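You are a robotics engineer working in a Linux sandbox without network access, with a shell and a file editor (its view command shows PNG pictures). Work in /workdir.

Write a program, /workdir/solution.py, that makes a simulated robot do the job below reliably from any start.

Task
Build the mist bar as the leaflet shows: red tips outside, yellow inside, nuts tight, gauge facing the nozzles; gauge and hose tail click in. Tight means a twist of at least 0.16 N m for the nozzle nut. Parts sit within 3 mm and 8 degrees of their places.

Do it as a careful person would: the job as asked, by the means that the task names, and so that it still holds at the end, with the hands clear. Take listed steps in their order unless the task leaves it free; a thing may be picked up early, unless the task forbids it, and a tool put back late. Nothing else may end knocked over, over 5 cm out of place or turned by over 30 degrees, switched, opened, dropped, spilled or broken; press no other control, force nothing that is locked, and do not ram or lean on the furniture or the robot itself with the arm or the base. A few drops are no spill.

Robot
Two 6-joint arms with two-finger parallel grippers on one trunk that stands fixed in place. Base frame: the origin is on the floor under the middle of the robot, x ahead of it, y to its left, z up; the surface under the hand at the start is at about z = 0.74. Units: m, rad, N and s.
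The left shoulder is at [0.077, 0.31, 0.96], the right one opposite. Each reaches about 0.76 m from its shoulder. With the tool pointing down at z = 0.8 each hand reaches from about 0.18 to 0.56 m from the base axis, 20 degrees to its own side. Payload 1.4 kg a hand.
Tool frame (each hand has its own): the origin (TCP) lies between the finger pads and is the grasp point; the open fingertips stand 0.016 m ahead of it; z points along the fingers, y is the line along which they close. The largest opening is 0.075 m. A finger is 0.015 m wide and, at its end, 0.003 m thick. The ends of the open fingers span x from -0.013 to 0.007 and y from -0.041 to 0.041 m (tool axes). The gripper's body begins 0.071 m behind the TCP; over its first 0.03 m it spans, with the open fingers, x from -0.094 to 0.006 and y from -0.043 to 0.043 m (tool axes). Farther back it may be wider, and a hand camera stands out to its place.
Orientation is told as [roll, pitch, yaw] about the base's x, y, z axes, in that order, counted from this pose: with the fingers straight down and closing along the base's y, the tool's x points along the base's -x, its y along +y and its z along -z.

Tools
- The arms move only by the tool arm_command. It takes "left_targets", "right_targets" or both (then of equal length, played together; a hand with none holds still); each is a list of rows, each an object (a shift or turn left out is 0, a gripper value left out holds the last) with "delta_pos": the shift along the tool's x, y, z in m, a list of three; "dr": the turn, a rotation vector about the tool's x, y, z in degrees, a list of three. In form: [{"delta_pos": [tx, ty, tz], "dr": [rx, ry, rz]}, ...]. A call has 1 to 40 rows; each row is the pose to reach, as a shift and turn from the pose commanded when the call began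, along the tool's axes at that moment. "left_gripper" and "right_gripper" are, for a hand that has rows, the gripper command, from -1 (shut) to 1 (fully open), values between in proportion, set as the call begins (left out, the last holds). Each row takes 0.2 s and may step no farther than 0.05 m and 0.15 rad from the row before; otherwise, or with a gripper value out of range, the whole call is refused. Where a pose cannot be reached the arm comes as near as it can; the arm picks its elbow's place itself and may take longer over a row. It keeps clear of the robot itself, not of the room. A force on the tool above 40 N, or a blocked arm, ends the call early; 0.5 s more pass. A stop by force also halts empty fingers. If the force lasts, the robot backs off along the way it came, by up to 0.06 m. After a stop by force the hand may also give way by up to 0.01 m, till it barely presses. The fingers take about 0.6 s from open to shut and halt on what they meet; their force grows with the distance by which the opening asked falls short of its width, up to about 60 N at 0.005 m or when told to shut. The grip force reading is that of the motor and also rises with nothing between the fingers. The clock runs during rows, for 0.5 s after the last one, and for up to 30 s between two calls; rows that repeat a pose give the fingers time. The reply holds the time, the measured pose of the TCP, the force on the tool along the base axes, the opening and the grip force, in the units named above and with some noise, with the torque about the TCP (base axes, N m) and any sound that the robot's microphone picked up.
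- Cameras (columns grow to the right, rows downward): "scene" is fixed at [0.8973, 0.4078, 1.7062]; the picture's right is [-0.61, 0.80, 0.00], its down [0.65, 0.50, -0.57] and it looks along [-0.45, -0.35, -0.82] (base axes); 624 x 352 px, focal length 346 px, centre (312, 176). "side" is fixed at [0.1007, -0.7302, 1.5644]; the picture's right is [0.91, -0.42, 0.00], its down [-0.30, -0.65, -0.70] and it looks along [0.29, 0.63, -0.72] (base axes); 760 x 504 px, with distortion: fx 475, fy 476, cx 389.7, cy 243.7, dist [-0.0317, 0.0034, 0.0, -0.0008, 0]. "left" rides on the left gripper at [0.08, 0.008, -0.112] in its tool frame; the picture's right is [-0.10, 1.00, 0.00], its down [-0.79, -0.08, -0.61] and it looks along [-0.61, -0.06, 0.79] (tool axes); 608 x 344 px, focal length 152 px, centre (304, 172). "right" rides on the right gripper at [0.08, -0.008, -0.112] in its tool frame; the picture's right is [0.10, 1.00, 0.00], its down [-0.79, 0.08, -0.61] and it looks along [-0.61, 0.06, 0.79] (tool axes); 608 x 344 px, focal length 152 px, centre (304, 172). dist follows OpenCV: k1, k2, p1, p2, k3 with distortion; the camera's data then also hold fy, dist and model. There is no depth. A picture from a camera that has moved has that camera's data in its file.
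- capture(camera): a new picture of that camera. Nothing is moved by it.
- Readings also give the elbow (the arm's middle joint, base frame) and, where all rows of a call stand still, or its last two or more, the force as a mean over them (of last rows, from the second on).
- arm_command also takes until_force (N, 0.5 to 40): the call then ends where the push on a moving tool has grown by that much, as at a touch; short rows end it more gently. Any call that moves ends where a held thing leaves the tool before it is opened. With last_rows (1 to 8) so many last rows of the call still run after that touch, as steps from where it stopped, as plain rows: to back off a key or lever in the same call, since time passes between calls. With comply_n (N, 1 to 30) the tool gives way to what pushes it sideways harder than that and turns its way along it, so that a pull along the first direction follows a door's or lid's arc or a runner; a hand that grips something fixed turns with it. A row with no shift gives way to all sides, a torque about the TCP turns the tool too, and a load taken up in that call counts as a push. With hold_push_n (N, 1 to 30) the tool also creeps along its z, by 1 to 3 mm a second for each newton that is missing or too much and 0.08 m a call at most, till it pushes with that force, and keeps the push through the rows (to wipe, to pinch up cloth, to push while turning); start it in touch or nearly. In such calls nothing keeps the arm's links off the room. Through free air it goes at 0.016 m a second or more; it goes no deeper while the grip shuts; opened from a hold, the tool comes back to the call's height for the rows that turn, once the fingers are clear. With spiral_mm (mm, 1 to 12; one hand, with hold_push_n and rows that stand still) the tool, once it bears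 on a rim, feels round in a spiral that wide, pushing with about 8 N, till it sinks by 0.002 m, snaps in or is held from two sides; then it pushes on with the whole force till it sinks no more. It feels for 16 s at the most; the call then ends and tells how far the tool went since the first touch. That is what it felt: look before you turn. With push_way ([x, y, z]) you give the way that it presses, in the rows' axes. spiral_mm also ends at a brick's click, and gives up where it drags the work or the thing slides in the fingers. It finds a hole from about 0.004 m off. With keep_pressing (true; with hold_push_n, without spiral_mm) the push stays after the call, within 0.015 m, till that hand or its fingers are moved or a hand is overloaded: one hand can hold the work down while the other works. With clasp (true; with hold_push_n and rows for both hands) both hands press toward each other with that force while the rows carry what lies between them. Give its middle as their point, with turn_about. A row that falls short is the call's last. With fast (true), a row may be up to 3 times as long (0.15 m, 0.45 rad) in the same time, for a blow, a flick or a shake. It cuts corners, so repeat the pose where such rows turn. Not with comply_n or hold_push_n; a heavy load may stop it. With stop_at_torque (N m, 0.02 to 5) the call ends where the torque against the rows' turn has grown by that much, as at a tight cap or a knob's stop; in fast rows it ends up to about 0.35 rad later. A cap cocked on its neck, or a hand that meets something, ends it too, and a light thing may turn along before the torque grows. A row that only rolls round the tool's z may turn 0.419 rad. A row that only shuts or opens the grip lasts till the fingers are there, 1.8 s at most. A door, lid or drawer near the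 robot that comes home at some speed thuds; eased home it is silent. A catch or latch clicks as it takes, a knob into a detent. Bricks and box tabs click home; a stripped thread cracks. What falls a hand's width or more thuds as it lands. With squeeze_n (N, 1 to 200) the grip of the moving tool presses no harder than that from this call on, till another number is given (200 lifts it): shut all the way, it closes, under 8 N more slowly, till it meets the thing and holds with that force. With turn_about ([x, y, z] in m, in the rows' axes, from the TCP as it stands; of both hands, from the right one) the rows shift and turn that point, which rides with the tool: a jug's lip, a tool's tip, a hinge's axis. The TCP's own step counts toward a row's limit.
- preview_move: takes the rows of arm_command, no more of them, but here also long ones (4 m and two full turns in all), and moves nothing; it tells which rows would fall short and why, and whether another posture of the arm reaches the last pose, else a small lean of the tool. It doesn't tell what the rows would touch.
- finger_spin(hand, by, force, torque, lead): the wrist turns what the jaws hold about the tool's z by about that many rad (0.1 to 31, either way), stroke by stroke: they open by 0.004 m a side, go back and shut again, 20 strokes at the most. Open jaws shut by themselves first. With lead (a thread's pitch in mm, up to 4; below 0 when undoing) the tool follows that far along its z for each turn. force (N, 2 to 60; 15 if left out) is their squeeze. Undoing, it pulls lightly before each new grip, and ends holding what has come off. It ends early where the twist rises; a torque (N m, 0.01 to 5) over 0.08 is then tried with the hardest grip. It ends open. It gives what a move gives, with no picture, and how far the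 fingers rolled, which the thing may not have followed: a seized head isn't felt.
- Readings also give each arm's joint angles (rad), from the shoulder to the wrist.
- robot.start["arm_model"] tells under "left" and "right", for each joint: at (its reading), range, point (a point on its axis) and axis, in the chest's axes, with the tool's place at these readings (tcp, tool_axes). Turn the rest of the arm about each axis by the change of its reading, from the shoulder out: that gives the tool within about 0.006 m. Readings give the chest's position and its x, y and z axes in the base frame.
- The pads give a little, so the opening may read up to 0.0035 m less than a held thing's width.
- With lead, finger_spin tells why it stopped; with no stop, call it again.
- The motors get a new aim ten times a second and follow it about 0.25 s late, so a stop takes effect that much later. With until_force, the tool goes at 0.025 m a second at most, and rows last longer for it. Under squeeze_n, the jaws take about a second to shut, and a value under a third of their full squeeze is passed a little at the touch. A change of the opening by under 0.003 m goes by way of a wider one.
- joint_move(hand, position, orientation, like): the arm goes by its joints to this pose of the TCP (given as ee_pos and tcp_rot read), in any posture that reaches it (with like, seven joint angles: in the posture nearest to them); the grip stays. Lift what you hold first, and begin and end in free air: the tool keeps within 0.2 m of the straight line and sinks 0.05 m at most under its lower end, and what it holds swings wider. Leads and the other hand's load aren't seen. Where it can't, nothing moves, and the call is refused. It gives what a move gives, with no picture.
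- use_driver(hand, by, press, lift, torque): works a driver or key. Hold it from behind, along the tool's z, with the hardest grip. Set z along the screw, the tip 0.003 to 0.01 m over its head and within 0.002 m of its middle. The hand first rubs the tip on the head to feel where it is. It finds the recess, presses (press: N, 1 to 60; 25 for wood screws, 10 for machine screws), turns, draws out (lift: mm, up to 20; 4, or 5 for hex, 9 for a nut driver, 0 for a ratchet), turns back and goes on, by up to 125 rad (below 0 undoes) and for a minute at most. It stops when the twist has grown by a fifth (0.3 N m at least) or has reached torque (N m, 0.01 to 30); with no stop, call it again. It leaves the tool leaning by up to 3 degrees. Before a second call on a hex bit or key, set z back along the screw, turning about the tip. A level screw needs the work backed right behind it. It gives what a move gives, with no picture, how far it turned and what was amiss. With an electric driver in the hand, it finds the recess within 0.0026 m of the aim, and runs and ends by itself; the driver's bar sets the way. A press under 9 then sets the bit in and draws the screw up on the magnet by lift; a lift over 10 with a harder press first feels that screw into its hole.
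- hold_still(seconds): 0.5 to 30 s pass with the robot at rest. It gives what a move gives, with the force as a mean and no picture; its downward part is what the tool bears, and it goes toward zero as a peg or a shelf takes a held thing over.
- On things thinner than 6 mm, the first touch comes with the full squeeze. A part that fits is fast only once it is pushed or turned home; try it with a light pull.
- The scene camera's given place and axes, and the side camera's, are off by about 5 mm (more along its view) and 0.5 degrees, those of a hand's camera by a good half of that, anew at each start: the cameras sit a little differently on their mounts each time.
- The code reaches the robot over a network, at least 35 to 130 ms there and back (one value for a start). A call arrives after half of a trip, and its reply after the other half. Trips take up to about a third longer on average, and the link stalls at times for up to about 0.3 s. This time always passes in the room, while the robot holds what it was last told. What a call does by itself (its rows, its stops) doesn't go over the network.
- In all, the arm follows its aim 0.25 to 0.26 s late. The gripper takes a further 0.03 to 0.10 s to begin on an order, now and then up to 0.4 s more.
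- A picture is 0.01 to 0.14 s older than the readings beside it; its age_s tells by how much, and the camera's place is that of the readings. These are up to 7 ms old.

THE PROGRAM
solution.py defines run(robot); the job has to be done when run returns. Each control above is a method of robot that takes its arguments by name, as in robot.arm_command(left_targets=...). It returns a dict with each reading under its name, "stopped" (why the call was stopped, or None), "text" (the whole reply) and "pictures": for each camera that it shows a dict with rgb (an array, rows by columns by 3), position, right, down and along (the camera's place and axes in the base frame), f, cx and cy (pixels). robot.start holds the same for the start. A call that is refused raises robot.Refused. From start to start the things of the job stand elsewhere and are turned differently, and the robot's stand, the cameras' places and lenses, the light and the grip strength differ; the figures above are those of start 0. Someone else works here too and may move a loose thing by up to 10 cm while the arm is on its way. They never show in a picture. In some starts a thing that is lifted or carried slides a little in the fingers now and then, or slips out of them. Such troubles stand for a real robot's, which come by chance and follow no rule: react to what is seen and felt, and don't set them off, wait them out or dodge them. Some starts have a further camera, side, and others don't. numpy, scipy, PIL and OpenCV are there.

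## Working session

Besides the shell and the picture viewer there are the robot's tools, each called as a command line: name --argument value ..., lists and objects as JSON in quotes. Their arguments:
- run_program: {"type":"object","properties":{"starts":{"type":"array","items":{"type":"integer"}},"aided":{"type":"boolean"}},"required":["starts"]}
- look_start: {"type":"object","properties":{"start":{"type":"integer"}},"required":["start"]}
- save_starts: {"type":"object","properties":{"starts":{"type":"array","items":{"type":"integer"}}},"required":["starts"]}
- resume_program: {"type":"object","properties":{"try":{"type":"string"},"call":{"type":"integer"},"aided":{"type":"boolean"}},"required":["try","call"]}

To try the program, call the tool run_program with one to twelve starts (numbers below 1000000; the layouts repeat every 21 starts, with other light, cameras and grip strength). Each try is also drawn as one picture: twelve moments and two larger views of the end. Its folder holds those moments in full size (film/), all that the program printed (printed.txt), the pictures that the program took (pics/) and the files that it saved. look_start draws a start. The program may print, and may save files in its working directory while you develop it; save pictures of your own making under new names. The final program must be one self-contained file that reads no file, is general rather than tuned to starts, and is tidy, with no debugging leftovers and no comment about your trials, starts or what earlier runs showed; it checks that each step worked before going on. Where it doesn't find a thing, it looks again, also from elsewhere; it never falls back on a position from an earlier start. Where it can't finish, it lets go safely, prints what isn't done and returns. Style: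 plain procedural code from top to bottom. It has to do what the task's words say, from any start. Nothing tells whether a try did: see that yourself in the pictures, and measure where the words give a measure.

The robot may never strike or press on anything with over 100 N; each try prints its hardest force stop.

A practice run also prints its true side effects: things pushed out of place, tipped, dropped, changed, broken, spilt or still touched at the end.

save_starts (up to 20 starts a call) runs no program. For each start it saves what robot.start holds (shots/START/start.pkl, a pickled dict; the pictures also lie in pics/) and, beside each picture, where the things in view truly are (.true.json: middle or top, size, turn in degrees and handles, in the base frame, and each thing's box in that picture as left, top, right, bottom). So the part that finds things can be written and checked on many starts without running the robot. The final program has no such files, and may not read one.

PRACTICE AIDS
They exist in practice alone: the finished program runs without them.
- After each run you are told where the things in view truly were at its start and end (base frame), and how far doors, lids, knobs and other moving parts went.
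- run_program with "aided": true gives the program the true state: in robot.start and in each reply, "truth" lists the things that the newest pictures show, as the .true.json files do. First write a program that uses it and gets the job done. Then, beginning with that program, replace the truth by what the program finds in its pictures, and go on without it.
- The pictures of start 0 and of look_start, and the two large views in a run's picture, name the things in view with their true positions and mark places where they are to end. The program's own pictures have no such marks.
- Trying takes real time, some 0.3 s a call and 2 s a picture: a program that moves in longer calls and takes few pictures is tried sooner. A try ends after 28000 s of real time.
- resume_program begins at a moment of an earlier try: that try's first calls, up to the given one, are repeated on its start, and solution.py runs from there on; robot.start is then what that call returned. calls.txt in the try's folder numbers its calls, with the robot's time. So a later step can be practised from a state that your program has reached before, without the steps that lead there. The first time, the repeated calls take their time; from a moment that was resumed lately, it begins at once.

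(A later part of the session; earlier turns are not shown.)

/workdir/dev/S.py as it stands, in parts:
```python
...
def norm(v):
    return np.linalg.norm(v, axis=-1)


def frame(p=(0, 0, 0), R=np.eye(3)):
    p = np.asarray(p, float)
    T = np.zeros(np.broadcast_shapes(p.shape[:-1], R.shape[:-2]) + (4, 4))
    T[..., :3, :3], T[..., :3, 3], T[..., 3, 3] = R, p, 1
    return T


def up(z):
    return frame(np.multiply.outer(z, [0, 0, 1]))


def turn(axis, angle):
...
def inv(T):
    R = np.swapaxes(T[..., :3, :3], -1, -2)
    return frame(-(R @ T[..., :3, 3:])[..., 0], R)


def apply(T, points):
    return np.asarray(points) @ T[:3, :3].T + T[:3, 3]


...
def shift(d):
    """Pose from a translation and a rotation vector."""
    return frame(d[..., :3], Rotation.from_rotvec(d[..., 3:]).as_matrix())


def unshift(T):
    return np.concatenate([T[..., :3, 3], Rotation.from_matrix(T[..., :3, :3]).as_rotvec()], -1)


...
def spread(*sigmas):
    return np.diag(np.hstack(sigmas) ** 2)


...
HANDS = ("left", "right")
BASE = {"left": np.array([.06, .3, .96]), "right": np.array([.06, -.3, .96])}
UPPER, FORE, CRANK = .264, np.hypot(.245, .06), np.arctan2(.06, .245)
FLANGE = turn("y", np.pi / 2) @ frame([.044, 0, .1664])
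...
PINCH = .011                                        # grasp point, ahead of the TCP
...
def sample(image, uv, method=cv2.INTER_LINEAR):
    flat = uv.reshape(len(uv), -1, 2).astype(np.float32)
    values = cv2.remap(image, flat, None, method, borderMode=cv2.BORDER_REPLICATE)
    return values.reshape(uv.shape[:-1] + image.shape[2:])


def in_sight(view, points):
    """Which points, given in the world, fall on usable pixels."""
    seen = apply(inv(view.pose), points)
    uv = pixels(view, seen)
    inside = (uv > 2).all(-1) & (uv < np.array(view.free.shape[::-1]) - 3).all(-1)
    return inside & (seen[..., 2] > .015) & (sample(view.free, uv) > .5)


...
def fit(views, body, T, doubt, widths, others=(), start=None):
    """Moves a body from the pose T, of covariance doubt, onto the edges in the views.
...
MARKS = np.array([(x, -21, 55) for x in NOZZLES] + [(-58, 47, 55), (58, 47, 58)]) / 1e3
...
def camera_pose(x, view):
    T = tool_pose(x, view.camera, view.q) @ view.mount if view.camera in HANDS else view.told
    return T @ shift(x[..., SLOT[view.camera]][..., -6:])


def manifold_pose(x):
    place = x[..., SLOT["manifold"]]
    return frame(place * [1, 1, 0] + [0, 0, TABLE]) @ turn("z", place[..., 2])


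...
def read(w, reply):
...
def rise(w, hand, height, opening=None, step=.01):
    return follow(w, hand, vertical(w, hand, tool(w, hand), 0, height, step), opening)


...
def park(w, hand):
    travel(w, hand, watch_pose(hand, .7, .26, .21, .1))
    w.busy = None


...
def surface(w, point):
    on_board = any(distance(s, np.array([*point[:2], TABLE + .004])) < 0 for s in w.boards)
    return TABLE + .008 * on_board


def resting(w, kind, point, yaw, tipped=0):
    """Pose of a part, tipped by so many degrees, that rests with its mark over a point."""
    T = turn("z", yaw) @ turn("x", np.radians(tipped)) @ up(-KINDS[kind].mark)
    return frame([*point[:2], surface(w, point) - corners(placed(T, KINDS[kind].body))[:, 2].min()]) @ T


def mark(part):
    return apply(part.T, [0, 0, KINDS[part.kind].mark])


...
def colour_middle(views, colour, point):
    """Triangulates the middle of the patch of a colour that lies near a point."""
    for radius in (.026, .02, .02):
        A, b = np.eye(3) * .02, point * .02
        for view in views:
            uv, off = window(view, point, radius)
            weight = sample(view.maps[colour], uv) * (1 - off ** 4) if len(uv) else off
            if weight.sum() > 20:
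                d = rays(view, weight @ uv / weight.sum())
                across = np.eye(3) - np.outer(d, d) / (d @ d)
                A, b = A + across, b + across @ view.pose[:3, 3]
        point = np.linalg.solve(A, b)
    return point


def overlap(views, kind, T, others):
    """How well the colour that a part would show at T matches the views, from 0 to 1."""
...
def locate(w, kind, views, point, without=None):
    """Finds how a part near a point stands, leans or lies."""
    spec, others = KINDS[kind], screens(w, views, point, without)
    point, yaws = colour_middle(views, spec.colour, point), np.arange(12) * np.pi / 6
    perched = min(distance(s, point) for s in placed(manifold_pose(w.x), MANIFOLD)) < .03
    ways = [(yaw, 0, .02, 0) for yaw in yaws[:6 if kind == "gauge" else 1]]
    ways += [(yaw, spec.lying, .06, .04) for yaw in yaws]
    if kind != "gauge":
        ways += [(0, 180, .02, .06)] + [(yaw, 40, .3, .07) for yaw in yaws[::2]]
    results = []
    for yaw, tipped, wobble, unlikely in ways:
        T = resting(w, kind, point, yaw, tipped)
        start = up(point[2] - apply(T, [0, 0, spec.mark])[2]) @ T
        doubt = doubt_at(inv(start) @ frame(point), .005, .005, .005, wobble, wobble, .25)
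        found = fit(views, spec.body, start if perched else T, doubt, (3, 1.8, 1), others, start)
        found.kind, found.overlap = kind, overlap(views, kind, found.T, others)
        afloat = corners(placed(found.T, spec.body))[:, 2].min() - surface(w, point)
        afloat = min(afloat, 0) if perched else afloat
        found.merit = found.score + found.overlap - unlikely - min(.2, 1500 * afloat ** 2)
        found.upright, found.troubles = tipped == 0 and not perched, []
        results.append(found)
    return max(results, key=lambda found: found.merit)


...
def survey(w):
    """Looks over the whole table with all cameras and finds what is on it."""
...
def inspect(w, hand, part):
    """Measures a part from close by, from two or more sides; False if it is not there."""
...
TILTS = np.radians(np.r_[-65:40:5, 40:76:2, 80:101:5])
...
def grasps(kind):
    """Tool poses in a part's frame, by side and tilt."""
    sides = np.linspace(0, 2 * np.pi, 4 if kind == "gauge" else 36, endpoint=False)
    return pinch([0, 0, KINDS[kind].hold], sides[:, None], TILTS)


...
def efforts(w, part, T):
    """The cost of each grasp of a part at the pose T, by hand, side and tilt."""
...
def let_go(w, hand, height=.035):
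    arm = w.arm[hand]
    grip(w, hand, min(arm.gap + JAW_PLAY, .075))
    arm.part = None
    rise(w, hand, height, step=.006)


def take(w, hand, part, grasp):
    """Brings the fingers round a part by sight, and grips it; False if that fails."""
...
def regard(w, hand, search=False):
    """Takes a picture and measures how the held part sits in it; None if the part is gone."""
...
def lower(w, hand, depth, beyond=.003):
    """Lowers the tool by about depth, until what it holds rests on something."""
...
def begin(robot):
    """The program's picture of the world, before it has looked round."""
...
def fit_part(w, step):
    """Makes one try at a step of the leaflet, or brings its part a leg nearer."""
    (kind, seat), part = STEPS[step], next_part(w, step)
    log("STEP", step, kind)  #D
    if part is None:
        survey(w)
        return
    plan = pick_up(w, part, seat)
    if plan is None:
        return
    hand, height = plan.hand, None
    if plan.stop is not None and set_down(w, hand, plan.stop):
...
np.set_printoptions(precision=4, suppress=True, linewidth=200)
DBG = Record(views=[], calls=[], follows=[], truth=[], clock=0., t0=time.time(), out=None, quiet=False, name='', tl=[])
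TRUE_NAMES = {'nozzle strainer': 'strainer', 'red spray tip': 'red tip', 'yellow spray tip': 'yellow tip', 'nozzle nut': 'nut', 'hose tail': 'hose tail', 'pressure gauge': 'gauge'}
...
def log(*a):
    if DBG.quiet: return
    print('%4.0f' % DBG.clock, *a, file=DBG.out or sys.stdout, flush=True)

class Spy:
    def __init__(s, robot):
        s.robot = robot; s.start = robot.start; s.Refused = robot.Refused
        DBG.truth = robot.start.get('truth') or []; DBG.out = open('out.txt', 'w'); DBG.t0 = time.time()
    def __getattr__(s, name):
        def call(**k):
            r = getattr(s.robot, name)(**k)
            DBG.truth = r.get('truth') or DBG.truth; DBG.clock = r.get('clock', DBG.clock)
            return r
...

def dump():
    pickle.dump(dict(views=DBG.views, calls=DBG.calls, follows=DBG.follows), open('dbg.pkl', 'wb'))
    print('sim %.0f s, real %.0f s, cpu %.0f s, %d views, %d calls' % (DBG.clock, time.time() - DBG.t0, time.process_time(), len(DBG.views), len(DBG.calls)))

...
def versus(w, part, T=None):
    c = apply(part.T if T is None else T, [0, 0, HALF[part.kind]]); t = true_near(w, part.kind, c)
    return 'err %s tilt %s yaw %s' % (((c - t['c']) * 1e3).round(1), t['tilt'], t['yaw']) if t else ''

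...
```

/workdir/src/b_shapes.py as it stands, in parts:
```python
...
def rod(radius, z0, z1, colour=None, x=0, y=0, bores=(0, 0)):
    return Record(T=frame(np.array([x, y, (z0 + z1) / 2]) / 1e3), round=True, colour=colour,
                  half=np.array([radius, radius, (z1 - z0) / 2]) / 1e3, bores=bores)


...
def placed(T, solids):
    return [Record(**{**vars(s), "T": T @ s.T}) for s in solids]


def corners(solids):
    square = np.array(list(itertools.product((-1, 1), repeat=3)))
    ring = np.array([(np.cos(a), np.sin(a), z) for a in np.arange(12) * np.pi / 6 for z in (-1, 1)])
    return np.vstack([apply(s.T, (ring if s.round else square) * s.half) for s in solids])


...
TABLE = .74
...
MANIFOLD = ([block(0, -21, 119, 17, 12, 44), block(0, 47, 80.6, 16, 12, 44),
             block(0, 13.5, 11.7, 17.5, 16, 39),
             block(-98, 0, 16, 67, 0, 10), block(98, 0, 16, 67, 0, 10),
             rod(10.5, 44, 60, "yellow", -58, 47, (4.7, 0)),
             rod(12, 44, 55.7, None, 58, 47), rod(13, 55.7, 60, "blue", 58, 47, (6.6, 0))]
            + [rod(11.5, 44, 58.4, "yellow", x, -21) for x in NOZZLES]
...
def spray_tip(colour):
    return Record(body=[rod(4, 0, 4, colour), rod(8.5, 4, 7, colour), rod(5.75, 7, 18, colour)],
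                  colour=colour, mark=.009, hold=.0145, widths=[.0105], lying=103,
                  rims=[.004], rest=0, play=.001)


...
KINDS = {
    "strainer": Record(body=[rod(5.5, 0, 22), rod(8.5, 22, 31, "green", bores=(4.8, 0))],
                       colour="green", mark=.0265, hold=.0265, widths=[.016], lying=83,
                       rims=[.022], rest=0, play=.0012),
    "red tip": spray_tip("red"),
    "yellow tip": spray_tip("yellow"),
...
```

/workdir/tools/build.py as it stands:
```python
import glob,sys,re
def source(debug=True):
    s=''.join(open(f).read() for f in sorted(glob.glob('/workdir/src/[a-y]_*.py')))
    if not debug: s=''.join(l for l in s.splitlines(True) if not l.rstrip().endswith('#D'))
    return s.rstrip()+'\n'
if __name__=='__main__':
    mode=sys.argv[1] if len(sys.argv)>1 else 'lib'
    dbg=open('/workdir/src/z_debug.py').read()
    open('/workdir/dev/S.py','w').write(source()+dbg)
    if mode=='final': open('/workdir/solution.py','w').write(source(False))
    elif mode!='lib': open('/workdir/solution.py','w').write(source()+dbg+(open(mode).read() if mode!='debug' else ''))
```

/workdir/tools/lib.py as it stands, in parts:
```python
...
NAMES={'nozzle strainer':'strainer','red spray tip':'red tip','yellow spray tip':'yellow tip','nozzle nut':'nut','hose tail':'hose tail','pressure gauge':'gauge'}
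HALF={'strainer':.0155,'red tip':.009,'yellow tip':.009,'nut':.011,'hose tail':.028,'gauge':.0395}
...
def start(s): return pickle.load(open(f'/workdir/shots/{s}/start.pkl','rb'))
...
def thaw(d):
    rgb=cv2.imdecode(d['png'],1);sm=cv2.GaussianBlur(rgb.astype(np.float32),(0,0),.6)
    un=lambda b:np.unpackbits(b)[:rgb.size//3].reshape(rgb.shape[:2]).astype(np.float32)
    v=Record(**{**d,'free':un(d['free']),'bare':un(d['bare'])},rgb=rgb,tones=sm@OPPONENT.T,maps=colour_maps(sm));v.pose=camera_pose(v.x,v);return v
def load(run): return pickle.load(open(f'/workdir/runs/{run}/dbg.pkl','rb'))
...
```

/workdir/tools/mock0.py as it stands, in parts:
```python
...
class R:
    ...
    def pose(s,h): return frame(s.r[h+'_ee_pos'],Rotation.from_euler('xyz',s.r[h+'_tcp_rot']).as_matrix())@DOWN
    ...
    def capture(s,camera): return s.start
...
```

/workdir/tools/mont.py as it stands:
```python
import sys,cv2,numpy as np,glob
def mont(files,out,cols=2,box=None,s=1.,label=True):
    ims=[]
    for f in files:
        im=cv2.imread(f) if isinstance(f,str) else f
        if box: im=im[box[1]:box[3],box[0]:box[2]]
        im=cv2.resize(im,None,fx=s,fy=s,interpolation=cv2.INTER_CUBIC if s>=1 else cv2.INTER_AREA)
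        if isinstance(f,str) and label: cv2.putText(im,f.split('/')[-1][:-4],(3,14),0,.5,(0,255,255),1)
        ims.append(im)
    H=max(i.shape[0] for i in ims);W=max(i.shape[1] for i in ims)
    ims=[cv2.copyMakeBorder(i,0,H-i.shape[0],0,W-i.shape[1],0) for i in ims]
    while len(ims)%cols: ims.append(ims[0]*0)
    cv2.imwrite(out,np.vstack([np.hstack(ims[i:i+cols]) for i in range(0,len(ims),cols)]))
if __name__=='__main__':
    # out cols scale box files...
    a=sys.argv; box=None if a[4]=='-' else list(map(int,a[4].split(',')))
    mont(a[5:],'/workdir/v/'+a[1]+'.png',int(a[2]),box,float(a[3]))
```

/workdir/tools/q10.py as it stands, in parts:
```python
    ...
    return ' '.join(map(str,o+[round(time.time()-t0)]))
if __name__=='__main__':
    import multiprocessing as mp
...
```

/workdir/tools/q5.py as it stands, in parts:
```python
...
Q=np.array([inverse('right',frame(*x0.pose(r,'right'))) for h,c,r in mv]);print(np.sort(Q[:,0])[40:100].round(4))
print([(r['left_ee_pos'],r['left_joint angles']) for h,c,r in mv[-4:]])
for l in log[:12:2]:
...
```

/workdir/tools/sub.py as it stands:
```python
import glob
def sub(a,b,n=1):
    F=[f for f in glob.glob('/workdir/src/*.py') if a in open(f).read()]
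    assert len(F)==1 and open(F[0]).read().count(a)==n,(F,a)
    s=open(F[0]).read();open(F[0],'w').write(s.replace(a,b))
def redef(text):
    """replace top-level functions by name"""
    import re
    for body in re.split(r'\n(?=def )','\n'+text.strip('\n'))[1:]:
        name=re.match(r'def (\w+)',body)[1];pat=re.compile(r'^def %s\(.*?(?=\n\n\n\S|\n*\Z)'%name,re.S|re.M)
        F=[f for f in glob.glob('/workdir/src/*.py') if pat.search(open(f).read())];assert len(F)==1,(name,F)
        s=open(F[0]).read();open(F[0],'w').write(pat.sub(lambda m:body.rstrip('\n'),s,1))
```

View /workdir/v/a.png

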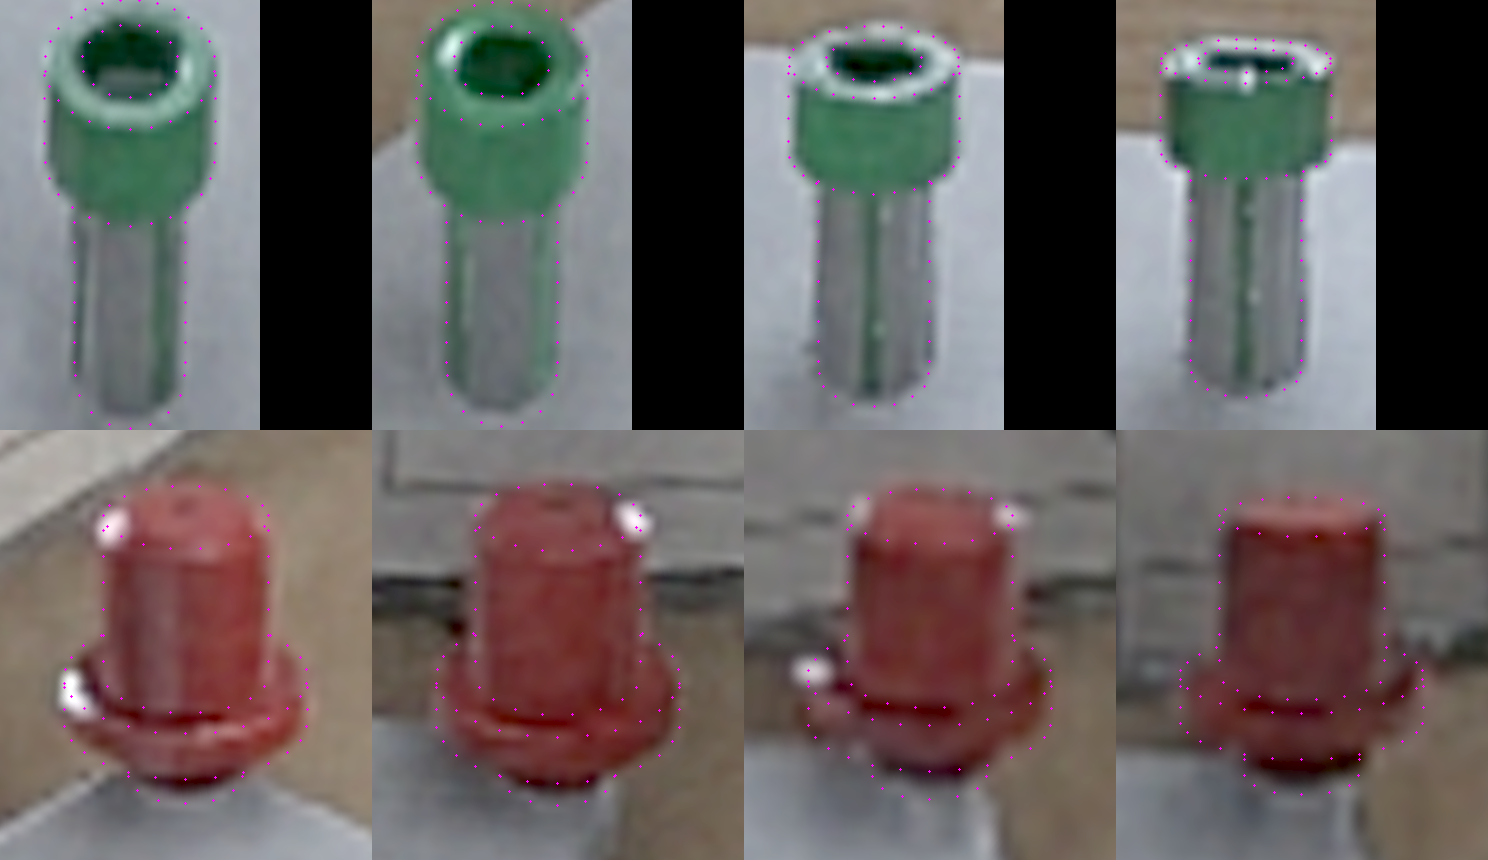

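```bash
cd /workdir; python - <<'EOF'
import sys; sys.path.insert(0,'tools')
from sub import *
sub('''    flat = uv.reshape(len(uv), -1, 2).astype(np.float32)
''','''    if not uv.size:
        return np.zeros(uv.shape[:-1] + image.shape[2:])
    flat = uv.reshape(len(uv), -1, 2).astype(np.float32)
''')
sub("weight = sample(view.maps[colour], uv) * (1 - off ** 4) if len(uv) else off","weight = sample(view.maps[colour], uv) * (1 - off ** 4)")
sub('''body=[rod(4, 0, 4, colour), rod(8.5, 4, 7, colour), rod(5.75, 7, 18, colour)],''','''body=[rod(4.1, .6, 4, colour), rod(8.5, 4, 6.5, colour), rod(5.5, 6.5, 17.2, colour)],''')
sub('''body=[rod(5.5, 0, 22), rod(8.5, 22, 31, "green", bores=(4.8, 0))]''','''body=[rod(5.5, 1, 22), rod(8.25, 22, 30.8, "green", bores=(4.8, 0))]''')
sub('''    return frame([*point[:2], surface(w, point) - corners(placed(T, KINDS[kind].body))[:, 2].min()]) @ T''','''    return frame([*point[:2], surface(w, point) - underside(kind, T)]) @ T''')
sub('''afloat = corners(placed(found.T, spec.body))[:, 2].min() - surface(w, point)''','''afloat = underside(kind, found.T) - surface(w, point)''')
sub('''def resting(w''','''def underside(kind, T):
    return min(T[2, 3], corners(placed(T, KINDS[kind].body))[:, 2].min())


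def resting(w''')
sub('''            r = getattr(s.robot, name)(**k)
''','''            DBG.n += 1
            r = getattr(s.robot, name)(**k)
''')
sub("name='', tl=[])","name='', tl=[], n=0, points={})")
sub("follows=DBG.follows), open","follows=DBG.follows, points=DBG.points), open")
sub('''def dump():''','''def checkpoint(w):
    d = {k: v for k, v in vars(w).items() if k not in ('robot', 'reply')}
    d['parts'] = [Record(**{k: v for k, v in vars(p).items() if k != 'views'}) for p in w.parts]
    DBG.points[DBG.n] = pickle.dumps(d)

def restore(w):
    import os
    if w.robot.start.get('clock', 1) > 0:
        run, n = open('/workdir/dev/resume.txt').read().split()
        vars(w).update(pickle.loads(pickle.load(open('/workdir/runs/%s/dbg.pkl' % run, 'rb'))['points'][int(n)]))
        return True

def dump():''')
sub('''    log("STEP", step, kind)  #D''','''    log("STEP", step, kind, "call", DBG.n); checkpoint(w)  #D''')
sub('''s.robot = robot; s.start = robot.start; s.Refused = robot.Refused
''','''s.robot = robot; s.start = robot.start; s.Refused = robot.Refused
        if s.start.get('clock', 1) > 0:
            s.start = dict(robot.hold_still(seconds=.5)); s.start['pictures'] = {h: robot.capture(camera=h)['pictures'][h] for h in HANDS}
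''')
EOF
cat > dev/m_tip.py <<'EOF'

def run(robot):
    w = begin(Spy(robot)); rng = np.random.default_rng(int(abs(robot.start['left_ee_pos'][0]) * 1e4))
    try:
        for hand in HANDS: park(w, hand)
        survey(w)
        trials = list(itertools.product((25, 40, 55), (-2, 0, 2, 4), (0, 2))); rng.shuffle(trials)
        tips = sorted([p for p in w.parts if 'tip' in p.kind and p.upright], key=lambda p: min(norm(mark(p) - BASE[h]) for h in HANDS))
        for part in tips:
            hand = min(HANDS, key=lambda h: norm(mark(part) - BASE[h])); fresh = False
            while trials and DBG.clock < 640:
                if not fresh and (not inspect(w, hand, part) or not part.upright): break
                tilt, dh, dv = trials.pop(); k = np.argmin(abs(TILTS - np.radians(tilt)))
                c = efforts(w, part, part.T)[HANDS.index(hand), :, k]; fresh = True
                if c.min() > 2: continue
                side = c.argmin() * np.pi / 18
                g = frame(np.array([dh * np.cos(side), dh * np.sin(side), dv]) / 1e3) @ grasps(part.kind)[c.argmin(), k]
                ok = take(w, hand, part, g); fresh = False
                p = apply(turn('z', -side) @ inv(part.taken), [0, 0, PINCH]) * 1e3
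                if ok:
                    w.parts = [q for q in w.parts if q is not part]
                    rise(w, hand, .012, step=.004); regard(w, hand)
                log('TRIAL', hand, tilt, dh, dv, 'pinch at', p.round(1), 'gap', part.gap, w.arm[hand].gap, versus(w, part) if ok else '')
                if ok:
                    lower(w, hand, .012); let_go(w, hand); w.parts.append(part); part.T = resting(w, part.kind, mark(part), 0)
    except Exception: traceback.print_exc(file=sys.stdout)
    dump()
EOF
python tools/build.py dev/m_tip.py; python -c "import solution"; head -5 runs/012_start14/calls.txt
```

```text
1 0.9 s joint_move
2 3.7 s arm_command
3 4.5 s joint_move
4 8.0 s arm_command
5 10.2 s arm_command
```

run_program --starts '[1,14,15]' --aided true

```text
start 1: the program ran to its end; ended at 377 s after 201 calls; force stops 1, the hardest at 40 N; side effects: none; picture: runs/013_start1/film.png
truly, at the start (base frame, m): mist bar manifold middle [0.534, 0.052, 0.775], turned -93.0 degrees; nozzle strainer middle [0.395, 0.543, 0.755], turned -61.0 degrees; red spray tip middle [0.445, 0.417, 0.757], turned -7.0 degrees; nozzle strainer middle [0.578, 0.26, 0.763], turned 131.0 degrees; yellow spray tip middle [0.402, 0.451, 0.757], turned 14.0 degrees; nozzle strainer middle [0.523, 0.243, 0.763], turned -77.0 degrees; yellow spray tip middle [0.389, 0.34, 0.757], turned -7.0 degrees; nozzle strainer middle [0.492, 0.433, 0.763], turned -41.0 degrees; red spray tip middle [0.727, 0.132, 0.749], turned 2.0 degrees; nozzle nut middle [0.454, -0.225, 0.759], turned -9.0 degrees; nozzle nut middle [0.383, -0.211, 0.751], turned 9.0 degrees; nozzle nut middle [0.703, -0.246, 0.759], turned 134.0 degrees; nozzle nut middle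 [0.441, -0.428, 0.751], turned 46.0 degrees; pressure gauge middle [0.654, 0.421, 0.787], turned -16.0 degrees; hose tail middle [0.404, -0.112, 0.768], turned -42.0 degrees; white parts board middle [0.522, 0.358, 0.75], turned -93.0 degrees
truly, at the end (base frame, m): mist bar manifold middle [0.534, 0.052, 0.775], turned -93.0 degrees; nozzle strainer middle [0.395, 0.543, 0.755], turned -61.0 degrees; red spray tip middle [0.446, 0.417, 0.757], turned -7.0 degrees; nozzle strainer middle [0.579, 0.26, 0.763], turned 131.0 degrees; yellow spray tip middle [0.403, 0.451, 0.757], turned 14.0 degrees; nozzle strainer middle [0.524, 0.243, 0.763], turned -77.0 degrees; yellow spray tip middle [0.483, 0.427, 0.756], turned -146.0 degrees; nozzle strainer middle [0.493, 0.433, 0.763], turned -41.0 degrees; red spray tip middle [0.727, 0.132, 0.749], turned 2.0 degrees; nozzle nut middle [0.454, -0.225, 0.759], turned -9.0 degrees; nozzle nut middle [0.383, -0.211, 0.751], turned 9.0 degrees; nozzle nut middle [0.703, -0.246, 0.759], turned 134.0 degrees; nozzle nut middle [0.441, -0.428, 0.751], turned 46.0 degrees; pressure gauge middle [0.655, 0.421, 0.787], turned -16.0 degrees; hose tail middle [0.404, -0.112, 0.768], turned -42.0 degrees; white parts board middle [0.523, 0.358, 0.75], turned -93.0 degrees
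Traceback (most recent call last):
  File "solution.py", line 1625, in run
    p = apply(turn('z', -side) @ inv(part.taken), [0, 0, PINCH]) * 1e3
                                     ^^^^^^^^^^
AttributeError: 'types.SimpleNamespace' object has no attribute 'taken'
sim 377 s, real 356 s, cpu 94 s, 82 views, 116 calls

start 14: the program ran to its end; ended at 653 s after 402 calls; force stops 0; side effects: none; picture: runs/013_start14/film.png
truly, at the start (base frame, m): mist bar manifold middle [0.625, -0.002, 0.775], turned 101.0 degrees; nozzle strainer middle [0.616, 0.449, 0.755], turned 122.0 degrees; red spray tip middle [0.552, 0.235, 0.757], turned -147.0 degrees; nozzle strainer middle [0.489, -0.003, 0.755], turned 31.0 degrees; yellow spray tip middle [0.424, -0.066, 0.749], turned -169.0 degrees; nozzle strainer middle [0.395, 0.274, 0.755], turned 178.0 degrees; yellow spray tip middle [0.476, 0.332, 0.757], turned -88.0 degrees; nozzle strainer middle [0.627, 0.377, 0.763], turned -85.0 degrees; red spray tip middle [0.703, 0.158, 0.757], turned 141.0 degrees; nozzle nut middle [0.401, -0.402, 0.751], turned -179.0 degrees; nozzle nut middle [0.561, -0.35, 0.759], turned -88.0 degrees; nozzle nut middle [0.402, -0.355, 0.751], turned 74.0 degrees; nozzle nut middle [0.493, -0.09, 0.751], turned -63.0 degrees; pressure gauge middle [0.422, 0.449, 0.779], turned -44.0 degrees; hose tail middle [0.69, -0.25, 0.776], turned 20.0 degrees; white fittings board middle [0.576, -0.31, 0.749], turned -92.0 degrees
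truly, at the end (base frame, m): mist bar manifold middle [0.625, -0.002, 0.775], turned 101.0 degrees; nozzle strainer middle [0.616, 0.449, 0.755], turned 122.0 degrees; red spray tip middle [0.552, 0.235, 0.757], turned -147.0 degrees; nozzle strainer middle [0.489, -0.003, 0.755], turned 31.0 degrees; yellow spray tip middle [0.448, -0.022, 0.749], turned -158.0 degrees; nozzle strainer middle [0.395, 0.274, 0.755], turned 178.0 degrees; yellow spray tip middle [0.386, 0.458, 0.748], turned -161.0 degrees; nozzle strainer middle [0.627, 0.377, 0.763], turned -85.0 degrees; red spray tip middle [0.703, 0.158, 0.757], turned 141.0 degrees; nozzle nut middle [0.401, -0.402, 0.751], turned -179.0 degrees; nozzle nut middle [0.561, -0.35, 0.759], turned -88.0 degrees; nozzle nut middle [0.402, -0.355, 0.751], turned 74.0 degrees; nozzle nut middle [0.531, -0.027, 0.751], turned -63.0 degrees; pressure gauge middle [0.422, 0.449, 0.779], turned -44.0 degrees; hose tail middle [0.69, -0.25, 0.776], turned 20.0 degrees; white fittings board middle [0.576, -0.31, 0.749], turned -92.0 degrees
sim 652 s, real 586 s, cpu 106 s, 156 views, 244 calls

start 15: the program ran to its end; ended at 355 s after 189 calls; force stops 0; side effects: none; picture: runs/013_start15/film.png
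truly, at the start (base frame, m): mist bar manifold middle [0.581, 0.016, 0.775], turned -88.0 degrees; nozzle strainer middle [0.594, 0.37, 0.763], turned -104.0 degrees; red spray tip middle [0.413, 0.319, 0.757], turned -157.0 degrees; nozzle strainer middle [0.418, 0.454, 0.755], turned -61.0 degrees; yellow spray tip middle [0.587, 0.286, 0.757], turned 8.0 degrees; nozzle strainer middle [0.424, 0.403, 0.763], turned 162.0 degrees; yellow spray tip middle [0.548, 0.316, 0.757], turned 139.0 degrees; nozzle strainer middle [0.696, 0.013, 0.755], turned -155.0 degrees; red spray tip middle [0.437, -0.01, 0.749], turned 43.0 degrees; nozzle nut middle [0.467, -0.074, 0.751], turned -125.0 degrees; nozzle nut middle [0.389, -0.393, 0.751], turned 54.0 degrees; nozzle nut middle [0.501, -0.459, 0.751], turned -130.0 degrees; nozzle nut middle [0.438, -0.171, 0.759], turned -129.0 degrees; pressure gauge middle [0.641, 0.347, 0.787], turned -121.0 degrees; hose tail middle [0.598, -0.19, 0.776], turned -120.0 degrees; white fittings board middle [0.557, -0.295, 0.749], turned -90.0 degrees
truly, at the end (base frame, m): mist bar manifold middle [0.581, 0.016, 0.775], turned -88.0 degrees; nozzle strainer middle [0.594, 0.37, 0.763], turned -104.0 degrees; red spray tip middle [0.436, 0.323, 0.756], turned -4.0 degrees; nozzle strainer middle [0.418, 0.454, 0.755], turned -61.0 degrees; yellow spray tip middle [0.587, 0.286, 0.757], turned 8.0 degrees; nozzle strainer middle [0.424, 0.403, 0.763], turned 162.0 degrees; yellow spray tip middle [0.549, 0.316, 0.757], turned 139.0 degrees; nozzle strainer middle [0.696, 0.013, 0.755], turned -155.0 degrees; red spray tip middle [0.527, 0.071, 0.748], turned -168.0 degrees; nozzle nut middle [0.467, -0.074, 0.751], turned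 -125.0 degrees; nozzle nut middle [0.389, -0.393, 0.751], turned 54.0 degrees; nozzle nut middle [0.501, -0.459, 0.751], turned -130.0 degrees; nozzle nut middle [0.438, -0.171, 0.759], turned -129.0 degrees; pressure gauge middle [0.641, 0.347, 0.787], turned -121.0 degrees; hose tail middle [0.598, -0.19, 0.776], turned -120.0 degrees; white parts board middle [0.539, 0.284, 0.75], turned -89.0 degrees
Traceback (most recent call last):
  File "solution.py", line 1625, in run
    p = apply(turn('z', -side) @ inv(part.taken), [0, 0, PINCH]) * 1e3
                                     ^^^^^^^^^^
AttributeError: 'types.SimpleNamespace' object has no attribute 'taken'
sim 355 s, real 336 s, cpu 89 s, 77 views, 110 calls
```

```bash
cd /workdir; for s in 1 14 15; do echo == $s; grep -E "TRIAL|!|TIGHT|locate.* (9|10)[0-9] err|held" runs/013_start$s/out.txt | sed 's/  */ /g' | cut -c1-150; done; grep -E "locate" runs/013_start1/out.txt runs/013_start15/out.txt| sed 's/  */ /g' | cut -c22-150; tail -n 7 runs/013_start1/out.txt runs/013_start15/out.txt
```

```text
== 1
 202 TRIAL left 25 2 0 pinch at [ 1.4 0. 13.9] gap 0.0153 0.0265 
 219 TRIAL left 25 4 2 pinch at [ 3.9 0. 16.1] gap 0.0153 0.0262 
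 235 held 0.53 0.65 [ 0.3 -1.2 0.3 0.9 14.3 -0.7] 0.0105 err [5.8 4.6 1.7] tilt 1 yaw 0.0
 235 TRIAL left 25 2 2 pinch at [ 2. 0. 17.1] gap 0.0105 0.0105 err [5.8 4.6 1.7] tilt 1 yaw 0.0
 260 TRIAL left 40 0 2 pinch at [-3. -0. 15.] gap 0.0153 0.0262 
 283 TRIAL left 40 2 0 pinch at [ 2.1 -0. 14.5] gap 0.0153 0.0265 
 302 held 0.21 0.68 [-0. -1.1 -0.2 -0.5 11.4 -0.1] 0.0105 err [8.4 2.8 2.3] tilt 4 yaw 6.0
 302 TRIAL left 55 4 0 pinch at [ 3.9 -0. 15.6] gap 0.0105 0.0105 err [8.4 2.8 2.3] tilt 4 yaw 6.0
 322 ! left stopped in row 2 (left hand): the force on the tool passed its limit at 40 N (the readings are from after the stop); the commanded pose is
 323 held 0.28 0.61 [ 1.4 -0.5 1. 0.8 -26. -0.9] 0.0105 err [12.1 5. 3.2] tilt 9 yaw 24.0
 323 TRIAL left 40 4 2 pinch at [ 3.8 -0. 16.9] gap 0.0105 0.0105 err [12.1 5. 3.2] tilt 9 yaw 24.0
 352 TRIAL left 40 -2 2 pinch at [-2.7 -0. 16.4] gap 0.0 0.0258 
== 14
 197 TRIAL left 25 2 0 pinch at [ 2.2 -0. 13.9] gap 0.0155 0.0265 
 218 TRIAL left 25 4 0 pinch at [ 5.2 -0. 14.8] gap 0.0 0.026 
 252 TRIAL right 55 0 0 pinch at [ 1.2 -0. 15.3] gap 0.0155 0.0265 
 268 held 0.43 0.73 [-0.3 1.8 -0.1 0.1 6.7 0.8] 0.0104 err [-2.3 3. 2.8] tilt 1 yaw -169.0
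 268 TRIAL right 25 4 2 pinch at [ 4.1 0. 15.3] gap 0.0104 0.0104 err [-2.3 3. 2.8] tilt 1 yaw -169.0
 293 TRIAL right 55 4 0 pinch at [ 3.2 -0. 13.5] gap 0.0155 0.0265 
 311 TRIAL right 55 2 0 pinch at [ 1.9 0. 13.7] gap 0.0153 0.0263 
 328 held 0.35 0.39 [ -1.2 1. -0.8 0.4 -26.1 -0.4] 0.0107 err [-6.1 0.4 3.5] tilt 5 yaw -163.0
 328 TRIAL right 40 0 0 pinch at [-0.2 -0. 14.6] gap 0.0107 0.0107 err [-6.1 0.4 3.5] tilt 5 yaw -163.0
 352 held 0.36 0.71 [-0. 1.4 -0.2 0.6 23.7 -0.1] 0.0106 err [-1.3 1.4 1.9] tilt 1 yaw -162.0
 352 TRIAL right 25 0 2 pinch at [ 0.9 0. 17.6] gap 0.0106 0.0106 err [-1.3 1.4 1.9] tilt 1 yaw -162.0
 377 held 0.30 0.71 [-0.1 1.9 -0.1 -0.3 6.4 0.8] 0.0106 err [-3.3 3.1 2.8] tilt 1 yaw -163.0
 377 TRIAL right 55 0 2 pinch at [ 1.1 -0. 16.5] gap 0.0106 0.0106 err [-3.3 3.1 2.8] tilt 1 yaw -163.0
 398 held 0.47 0.73 [-0.3 1.5 -0.4 -1. 23.1 0.9] 0.0106 err [-2.3 1.1 3. ] tilt 1 yaw -162.0
 398 TRIAL right 25 2 2 pinch at [ 2.7 -0. 17.4] gap 0.0106 0.0106 err [-2.3 1.1 3. ] tilt 1 yaw -162.0
 422 TRIAL right 40 -2 0 pinch at [-1.3 -0. 13.7] gap 0.0154 0.0264 
 442 held 0.42 0.68 [ 0.4 1.3 0.1 -0.3 -8.8 0.1] 0.0106 err [-2.3 2.3 3. ] tilt 2 yaw -163.0
 442 TRIAL right 40 -2 2 pinch at [-0.8 -0. 16.1] gap 0.0106 0.0106 err [-2.3 2.3 3. ] tilt 2 yaw -163.0
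 467 held 0.31 0.50 [ 0. 1.3 0. -0.8 26.2 1.6] 0.0106 err [-0.8 1. 2.9] tilt 5 yaw -165.0
 467 TRIAL right 55 2 2 pinch at [ 1.9 0. 15.8] gap 0.0106 0.0106 err [-0.8 1. 2.9] tilt 5 yaw -165.0
 492 held 0.34 0.74 [-0.5 1.7 -0.2 1.2 19.2 -0.7] 0.0104 err [-2.7 2. 2.2] tilt 1 yaw -165.0
 492 TRIAL right 40 0 2 pinch at [ 1.2 -0. 17.9] gap 0.0104 0.0104 err [-2.7 2. 2.2] tilt 1 yaw -165.0
 516 TRIAL right 55 -2 0 pinch at [-2.2 -0. 13.4] gap 0.0154 0.0264 
 535 held 0.33 0.61 [-0.5 0.9 -0.4 -0. 5.7 -0.2] 0.0108 err [-2.1 1.5 2.8] tilt 3 yaw -164.0
 535 TRIAL right 25 -2 0 pinch at [-2. -0. 13.8] gap 0.0108 0.0108 err [-2.1 1.5 2.8] tilt 3 yaw -164.0
 561 held 0.43 0.73 [ 0.2 1.2 -0.1 0.7 8.9 0. ] 0.0106 err [-2.8 2.1 2.7] tilt 1 yaw -163.0
 561 TRIAL right 25 0 0 pinch at [ 2.7 0. 15.3] gap 0.0106 0.0106 err [-2.8 2.1 2.7] tilt 1 yaw -163.0
 585 held 0.36 0.75 [ 0.9 1.7 0.2 0.8 32.2 0.3] 0.0106 err [-0.2 3. 3.2] tilt 2 yaw -163.0
 585 TRIAL right 55 4 2 pinch at [ 4.3 -0. 16.1] gap 0.0106 0.0106 err [-0.2 3. 3.2] tilt 2 yaw -163.0
 608 TRIAL right 40 2 0 pinch at [ 3.1 -0. 15.1] gap 0.0154 0.0264 
 626 held 0.42 0.77 [ 0.7 1.5 0.1 -1.1 17.1 1.9] 0.0106 err [-1.1 2.7 2.4] tilt 3 yaw -158.0
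 626 TRIAL right 40 4 2 pinch at [ 4.6 -0. 15.4] gap 0.0106 0.0106 err [-1.1 2.7 2.4] tilt 3 yaw -158.0
 652 TRIAL right 40 4 0 pinch at [ 3.2 -0. 15.3] gap 0.0154 0.0264 
== 15
 194 TRIAL left 40 0 0 pinch at [-4.3 0. 12.2] gap 0.0154 0.0264 
 210 held 0.50 0.64 [-0.2 -1.2 -0.2 -0.5 17.4 -0. ] 0.0103 err [-1.3 1.4 1.1] tilt 2 yaw -141.0
 210 TRIAL left 25 2 2 pinch at [ 2. 0. 16.2] gap 0.0103 0.0103 err [-1.3 1.4 1.1] tilt 2 yaw -141.0
 235 TRIAL left 55 4 0 pinch at [ 3.2 0. 13.5] gap 0.015 0.027 
 251 held 0.42 0.68 [ 0.1 -1. -0.1 0.1 4.8 -0.5] 0.0103 err [1.3 2. 2.1] tilt 3 yaw -141.0
 251 TRIAL left 55 2 2 pinch at [ 2.2 0. 16.4] gap 0.0103 0.0103 err [1.3 2. 2.1] tilt 3 yaw -141.0
 274 TRIAL left 55 -2 0 pinch at [-1.3 -0. 14.7] gap 0.0153 0.0262 
 289 held 0.43 0.72 [ 0.5 -0.7 0.2 -0.6 45.7 0.4] 0.0105 err [1. 2.4 0.6] tilt 1 yaw -141.0
 289 TRIAL left 40 0 2 pinch at [ 0.2 0. 16.9] gap 0.0105 0.0105 err [1. 2.4 0.6] tilt 1 yaw -141.0
 301 locate red tip 1.46 0.70 0.80 106 err [ 0.6 1.8 -0.1] tilt 103 yaw -4.0
 324 TRIAL right 25 -2 2 pinch at [-2.7 -0. 16.1] gap 0.0 0.026 
xt: 193 locate yellow tip 1.27 0.53 0.74 0 err [-1.9 7.7 -1.2] tilt 0 yaw -7.0
xt: 209 locate yellow tip 1.26 0.51 0.75 0 err [2.9 7.2 0. ] tilt 0 yaw -8.0
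xt: 226 locate yellow tip 1.23 0.52 0.71 1 err [5.6 5.1 0.4] tilt 0 yaw 2.0
xt: 247 locate yellow tip 1.22 0.50 0.73 1 err [6.7 4.3 0.4] tilt 0 yaw 0.0
xt: 266 locate yellow tip 1.03 0.37 0.66 1 err [5.1 2.8 1.2] tilt 0 yaw 0.0
xt: 271 locate yellow tip 1.23 0.47 0.75 1 err [5.9 2.6 0.5] tilt 0 yaw 0.0
xt: 289 locate yellow tip 1.24 0.50 0.74 1 err [6.4 2.8 1.2] tilt 0 yaw 0.0
xt: 314 locate yellow tip 1.22 0.49 0.73 1 err [6.9 2.8 0.8] tilt 0 yaw 6.0
xt: 335 locate yellow tip 1.02 0.36 0.66 0 err [6. 2.2 1.3] tilt 0 yaw 24.0
xt: 341 locate yellow tip 1.20 0.46 0.74 1 err [6.7 2.1 1.1] tilt 0 yaw 24.0
xt: 358 locate yellow tip 0.09 0.09 0.00 0 err [ -6.4 -114. -1. ] tilt 0 yaw 14.0
xt: 363 locate yellow tip 0.08 0.08 0.00 0 err [ -6. -113.4 -1.3] tilt 0 yaw 14.0
xt: 369 locate yellow tip 1.51 0.65 0.87 1 err [ 9.1 5.1 -0. ] tilt 0 yaw 14.0
txt: 181 locate red tip 1.36 0.56 0.79 0 err [-2.2 0.5 -0.5] tilt 0 yaw -157.0
txt: 200 locate red tip 1.41 0.60 0.81 0 err [-1.8 0.7 0.5] tilt 0 yaw -145.0
txt: 222 locate red tip 1.42 0.61 0.81 1 err [0.1 1.3 0.6] tilt 0 yaw -141.0
txt: 240 locate red tip 1.38 0.59 0.79 1 err [0.6 1.3 0.9] tilt 0 yaw -142.0
txt: 262 locate red tip 1.36 0.58 0.78 0 err [0.3 1.7 0.9] tilt 0 yaw -141.0
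txt: 280 locate red tip 1.40 0.60 0.80 0 err [1.8 2.2 1. ] tilt 0 yaw -141.0
txt: 301 locate red tip 1.46 0.70 0.80 106 err [ 0.6 1.8 -0.1] tilt 103 yaw -4.0
txt: 313 locate red tip 1.30 0.50 0.80 0 err [-2.4 -0.7 -0.8] tilt 0 yaw 43.0
txt: 330 locate red tip 0.01 0.01 0.00 0 err [-92.7 -82.1 2.7] tilt 103 yaw -168.0
txt: 334 locate red tip 0.00 0.01 0.00 0 err [-91.5 -81.5 2.9] tilt 103 yaw -168.0
txt: 347 locate yellow tip 1.34 0.55 0.78 0 err [ 2.7 3.6 -0.8] tilt 0 yaw 139.0
==> runs/013_start1/out.txt <==
 369    locate yellow tip 1.51 0.65 0.87 1 err [ 9.1  5.1 -0. ] tilt 0 yaw 14.0
 373    cal left 0.45 472 [-0.1 -0.9 -2.4 -2.9  3.  -2. ] chi 1
 373    refine yellow tip 0.54 0.52 [-0.2 -0.5  0.5]
 373    refine yellow tip 0.36 0.52 [ 0.1 -0.2  0.1]
 373    take 0 [14.7 -1.6 11.8] err [9.1 4.4 0.6] tilt 0 yaw 14.0
 376    cal left 0.48 360 [ 0.5 -1.  -2.4 -1.9  3.8 -2.3] chi 1
 376    refine yellow tip 0.48 0.10 [-0.   0.3 -0.2]

==> runs/013_start15/out.txt <==
 347    locate yellow tip 1.34 0.55 0.78 0 err [ 2.7  3.6 -0.8] tilt 0 yaw 139.0
 352    cal left 0.56 726 [-1.1  1.7 -1.2  3.1  6.4 -1.6] chi 6
 352    refine yellow tip 0.53 0.60 [-0.3 -0.3  0.4]
 352    refine yellow tip 0.47 0.60 [ 0.  -0.1  0.4]
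 352    take 0 [13.4 -0.   9.4] err [1.9 2.9 0. ] tilt 0 yaw 139.0
 354    cal left 0.54 519 [-1.7  2.5 -1.4 -1.3  4.6  2. ] chi 6
 354    refine yellow tip 0.50 0.13 [-0.3  0.  -0.1]
```

```bash
cd /workdir; cat > tools/q13.py <<'EOF'
# extract measurements for bundle analysis
from lib import *
DBG.quiet=True
for run in sys.argv[1:]:
    D=load(run);out=[];m=[t for d in D['views'] for t in d['truth'] if 'manif' in t['name']][0];xf=D['views'][-1]['x']
    for i,d in enumerate(D['views']):
        if d['camera'] not in HANDS: continue
        v=thaw(d);v.pose=camera_pose(xf,v);M=manifold_pose(xf);o=dict(i=i,hand=v.camera,q=v.q,aim=v.aim,mount=v.mount,man=None,parts=[])
        fs=[s for k,seat in v.fitted.values() for s in placed(seat,KINDS[k].body)]
        if in_sight(v,apply(M,MARKS)).sum()>=4:
            f=fit([v],MANIFOLD,M,spread([.004]*3,[.02]*3),(3,2,1.2,.7),placed(M,fs))
            if f.score>.38: o['man']=(inv(v.pose)@f.T,f.doubt)
        for k,T in (v.parts if i>33 else D['views'][34]['parts']):
            c=apply(T,[0,0,HALF[k]]);tt=[t for t in v.truth if NAMES.get(t['name'])==k and norm(t['centre']-c)<.03 and t['tilt']==0]
            if len(tt)!=1 or k in('gauge','hose tail') or not in_sight(v,c[None])[0] or norm(c-v.pose[:3,3])>.33: continue
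            T=frame(c)@up(-HALF[k]);f=fit([v],KINDS[k].body,T,spread([.004]*3,[.001]*3),(3,2,1.2,.7))
            if overlap([v],k,f.T,[])>.65: o['parts'].append((np.array(tt[0]['centre']),apply(inv(v.pose)@f.T,[0,0,HALF[k]]),k))
        out.append(o)
    pickle.dump((out,m,xf),open(f'/tmp/ba_{run}.pkl','wb'));print(run,len(out),sum(o['man'] is not None for o in out),sum(len(o['parts']) for o in out))
EOF
(python tools/q13.py 012_start14 013_start1 & python tools/q13.py 013_start15 013_start14; wait)
cat > tools/q14.py <<'EOF'
from lib import *
from scipy.optimize import least_squares
G=dict(dq=[.013]*3+[.055]*3,b=[.014]*3,mt=[.003]*3,mr=[.005]*3,rot=[.02]*2,sag=[.02]*3,gain=[.01]*6,link=[.002]*4,f=[.01],scale=[.01],back=[.003]*6,skew=[.01]*4,tcp=[.003]*3+[.05]*3,sin=[.01]*12,el=[.5]*6)
def model(p,h,q,lead):
    g=lambda k:p.get(k,np.zeros(len(G[k])))
    a2=q[:,1];a3=q[:,1]+q[:,2]-np.pi/2;a4=a3+q[:,3]
    t4=np.cos(a4+.0);t3=np.cos(a3-.24)*.7+.3*t4;t2=.55*np.sin(a2)+.5*t3
    Q=q+g('dq')+g('gain')*(q-[0,.5,1.3,.7,0,0])+g('back')*np.tanh(lead/.003)+g('el')*lead+g('sin')[:6]*np.sin(2*q)+g('sin')[6:]*np.cos(2*q);Q[:,1:4]+=np.c_[t2,t3,t4]*g('sag');L=g('link');s=g('skew')
    T=(frame(BASE[h]+g('b'))@shift(np.r_[0,0,0,g('rot'),0])@turn('z',Q[:,0])@frame([.02+L[0],0,0])@turn('x',s[0])@turn('y',Q[:,1])@up(UPPER+L[1])@turn('y',Q[:,2]-np.pi/2)@frame([.245+L[2],0,.06])@turn('x',s[1])@turn('z',s[2])
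       @turn('y',Q[:,3])@frame([.074+L[3],0,0])@turn('x',s[3])@turn('z',-Q[:,4])@turn('x',Q[:,5])@FLANGE)
    return T@shift(g('tcp')),shift(np.r_[g('mt'),g('mr')])
def solve(run,h,keys,verbose=False,parts=True):
    O,m,xf=pickle.load(open(f'/tmp/ba_{run}.pkl','rb'));O=[o for o in O if o['hand']==h][:70]
    q=np.array([o['q'] for o in O]);lead=np.array([o['aim'] for o in O])-q;sig=np.concatenate([G[k] for k in keys]+[[.0005,.0005,.0003,.005]])
    mi=[i for i,o in enumerate(O) if o['man']];seen=np.array([O[i]['man'][0] for i in mi]);W=[]
    for i in mi:
        A=unshift(inv(O[i]['man'][0])@shift(1e-6*np.eye(6))@O[i]['man'][0]).T*1e6*np.repeat([.0004,.002],3);W.append(np.linalg.inv(np.linalg.cholesky(3*O[i]['man'][1]+A@A.T)))
    W=np.array(W);pi=[i for i,o in enumerate(O) for _ in o['parts']];pw=np.array([p[0]+[0,0,.0005*(p[2]=='strainer')] for o in O for p in o['parts']]);pc=np.array([p[1] for o in O for p in o['parts']])
    def un(z):
        z=z*sig;p={};k0=0
        for k in keys: p[k]=z[k0:k0+len(G[k])];k0+=len(G[k])
        return p,z[-4:]
    def res(z,split=False):
        p,dm=un(z);T,C=model(p,h,q,lead);cam=inv(T@O[0]['mount']@C);M=frame(np.r_[m['centre'][:2],TABLE]+dm[:3])@turn('z',np.radians(m['yaw'])+dm[3])
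        S_=seen.copy();S_[:,:3,3]*=1+p.get('scale',[0])[0];S_[:,2,3]*=1+p.get('f',[0])[0]
        a=(W@unshift(inv(cam[mi]@M)@S_)[...,None])[...,0]
        c=(cam[pi][:,:3,:3]@pw[...,None])[...,0]+cam[pi][:,:3,3];P=pc*[1,1,1+p.get('f',[0])[0]];b=(c-P/norm(P)[:,None]*norm(c)[:,None])
        return (a,b) if split else np.r_[a.ravel(),b.ravel()/.0009*parts,z]
    r=least_squares(res,np.zeros(len(sig)),loss='soft_l1',f_scale=2,max_nfev=12);a,b=res(r.x,True)
    if verbose: print('   ',{k:(v*1e3).round(1).tolist() for k,v in un(r.x)[0].items()},(un(r.x)[1]*1e3).round(1))
    return '%5.0f/%.2f'%(2*r.cost,np.median(norm(b))*1e3)
B=['dq','b','mt','mr'];R=[(r,h) for r in os.environ.get('RUNS','012_start14 013_start1 013_start15').split() for h in HANDS]
if __name__=='__main__':
    for ex in sys.argv[1:]:
        v=ex.endswith('!');pa='~' not in ex;ks=[k for k in ex.strip('!~').split(',') if k!='-'];print('%-18s'%ex,*[solve(r,h,B+ks,v,pa) for r,h in R],flush=True)
EOF
python tools/q14.py -! rot sag gain link f scale back el skew tcp sin
```

```text
012_start14 104 77 110
013_start1 80 59 163
013_start15 75 54 147
013_start14 154 96 202
    {'dq': [8.1, 8.3, 5.6, -10.3, 16.6, 57.9], 'b': [0.9, -0.2, 6.4], 'mt': [0.2, -0.3, -5.2], 'mr': [2.9, -1.2, -0.5]} [ 0.  -0.1 -0.   5.4]
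    {'dq': [5.1, 17.4, -2.3, 9.5, 6.9, 53.7], 'b': [4.0, -4.1, 6.2], 'mt': [0.7, 1.8, 3.7], 'mr': [4.7, 2.9, 2.4]} [ 0.  -0.6 -0.7  7.5]
    {'dq': [-6.8, -0.2, 1.4, 43.3, -35.5, 8.5], 'b': [11.3, -2.8, 0.4], 'mt': [-2.5, -2.0, -5.0], 'mr': [2.9, 1.7, 2.4]} [ 0.5  0.1 -0.3 -1.4]
    {'dq': [-1.1, 26.2, -9.2, 65.9, -16.0, 65.3], 'b': [15.9, -6.1, 4.6], 'mt': [0.2, -0.8, -1.0], 'mr': [-5.5, -3.2, -1.9]} [ 0.4  0.6 -0.2 -5.2]
    {'dq': [6.1, 11.6, -6.9, -5.8, 2.1, -13.1], 'b': [-1.4, 0.1, 4.9], 'mt': [-2.3, -1.5, -2.0], 'mr': [-5.1, 2.5, 2.8]} [ 0.1 -1.3 -0.9  5.7]
    {'dq': [7.7, 15.9, -2.5, 38.9, 30.4, -74.6], 'b': [8.1, 4.6, 6.8], 'mt': [0.2, 0.5, -1.0], 'mr': [-4.1, -0.2, -0.8]} [ 0.6  0.2 -0.2  6.1]
-!                   423/0.84   242/0.97   654/0.77   256/1.64   469/0.66   131/0.63
rot                  251/0.49   221/0.87   472/0.63    98/0.36   359/0.40   104/0.57
sag                  407/0.78   214/0.88   513/0.65   216/1.16   364/0.47   102/0.63
gain                 362/0.62   200/0.86   518/0.65   203/1.06   353/0.48    92/0.61
link                 376/0.58   219/0.93   512/0.68   215/0.90   375/0.49    87/0.66
f                    422/0.83   242/0.97   654/0.76   256/1.56   465/0.64   130/0.64
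scale                416/0.89   240/0.91   584/0.72   256/1.62   466/0.64   126/0.67
back                 356/0.74   188/0.71   603/0.72   226/1.01   407/0.62    96/0.67
el                   383/0.74   191/0.74   623/0.78   233/1.39   420/0.70   107/0.75
skew                 397/0.79   228/1.00   579/0.79   218/1.48   432/0.56   119/0.70
tcp                  421/0.84   240/0.96   652/0.77   254/1.58   467/0.66   129/0.64
sin                  332/0.63   191/0.76   492/0.60   173/0.86   348/0.45    77/0.51
```

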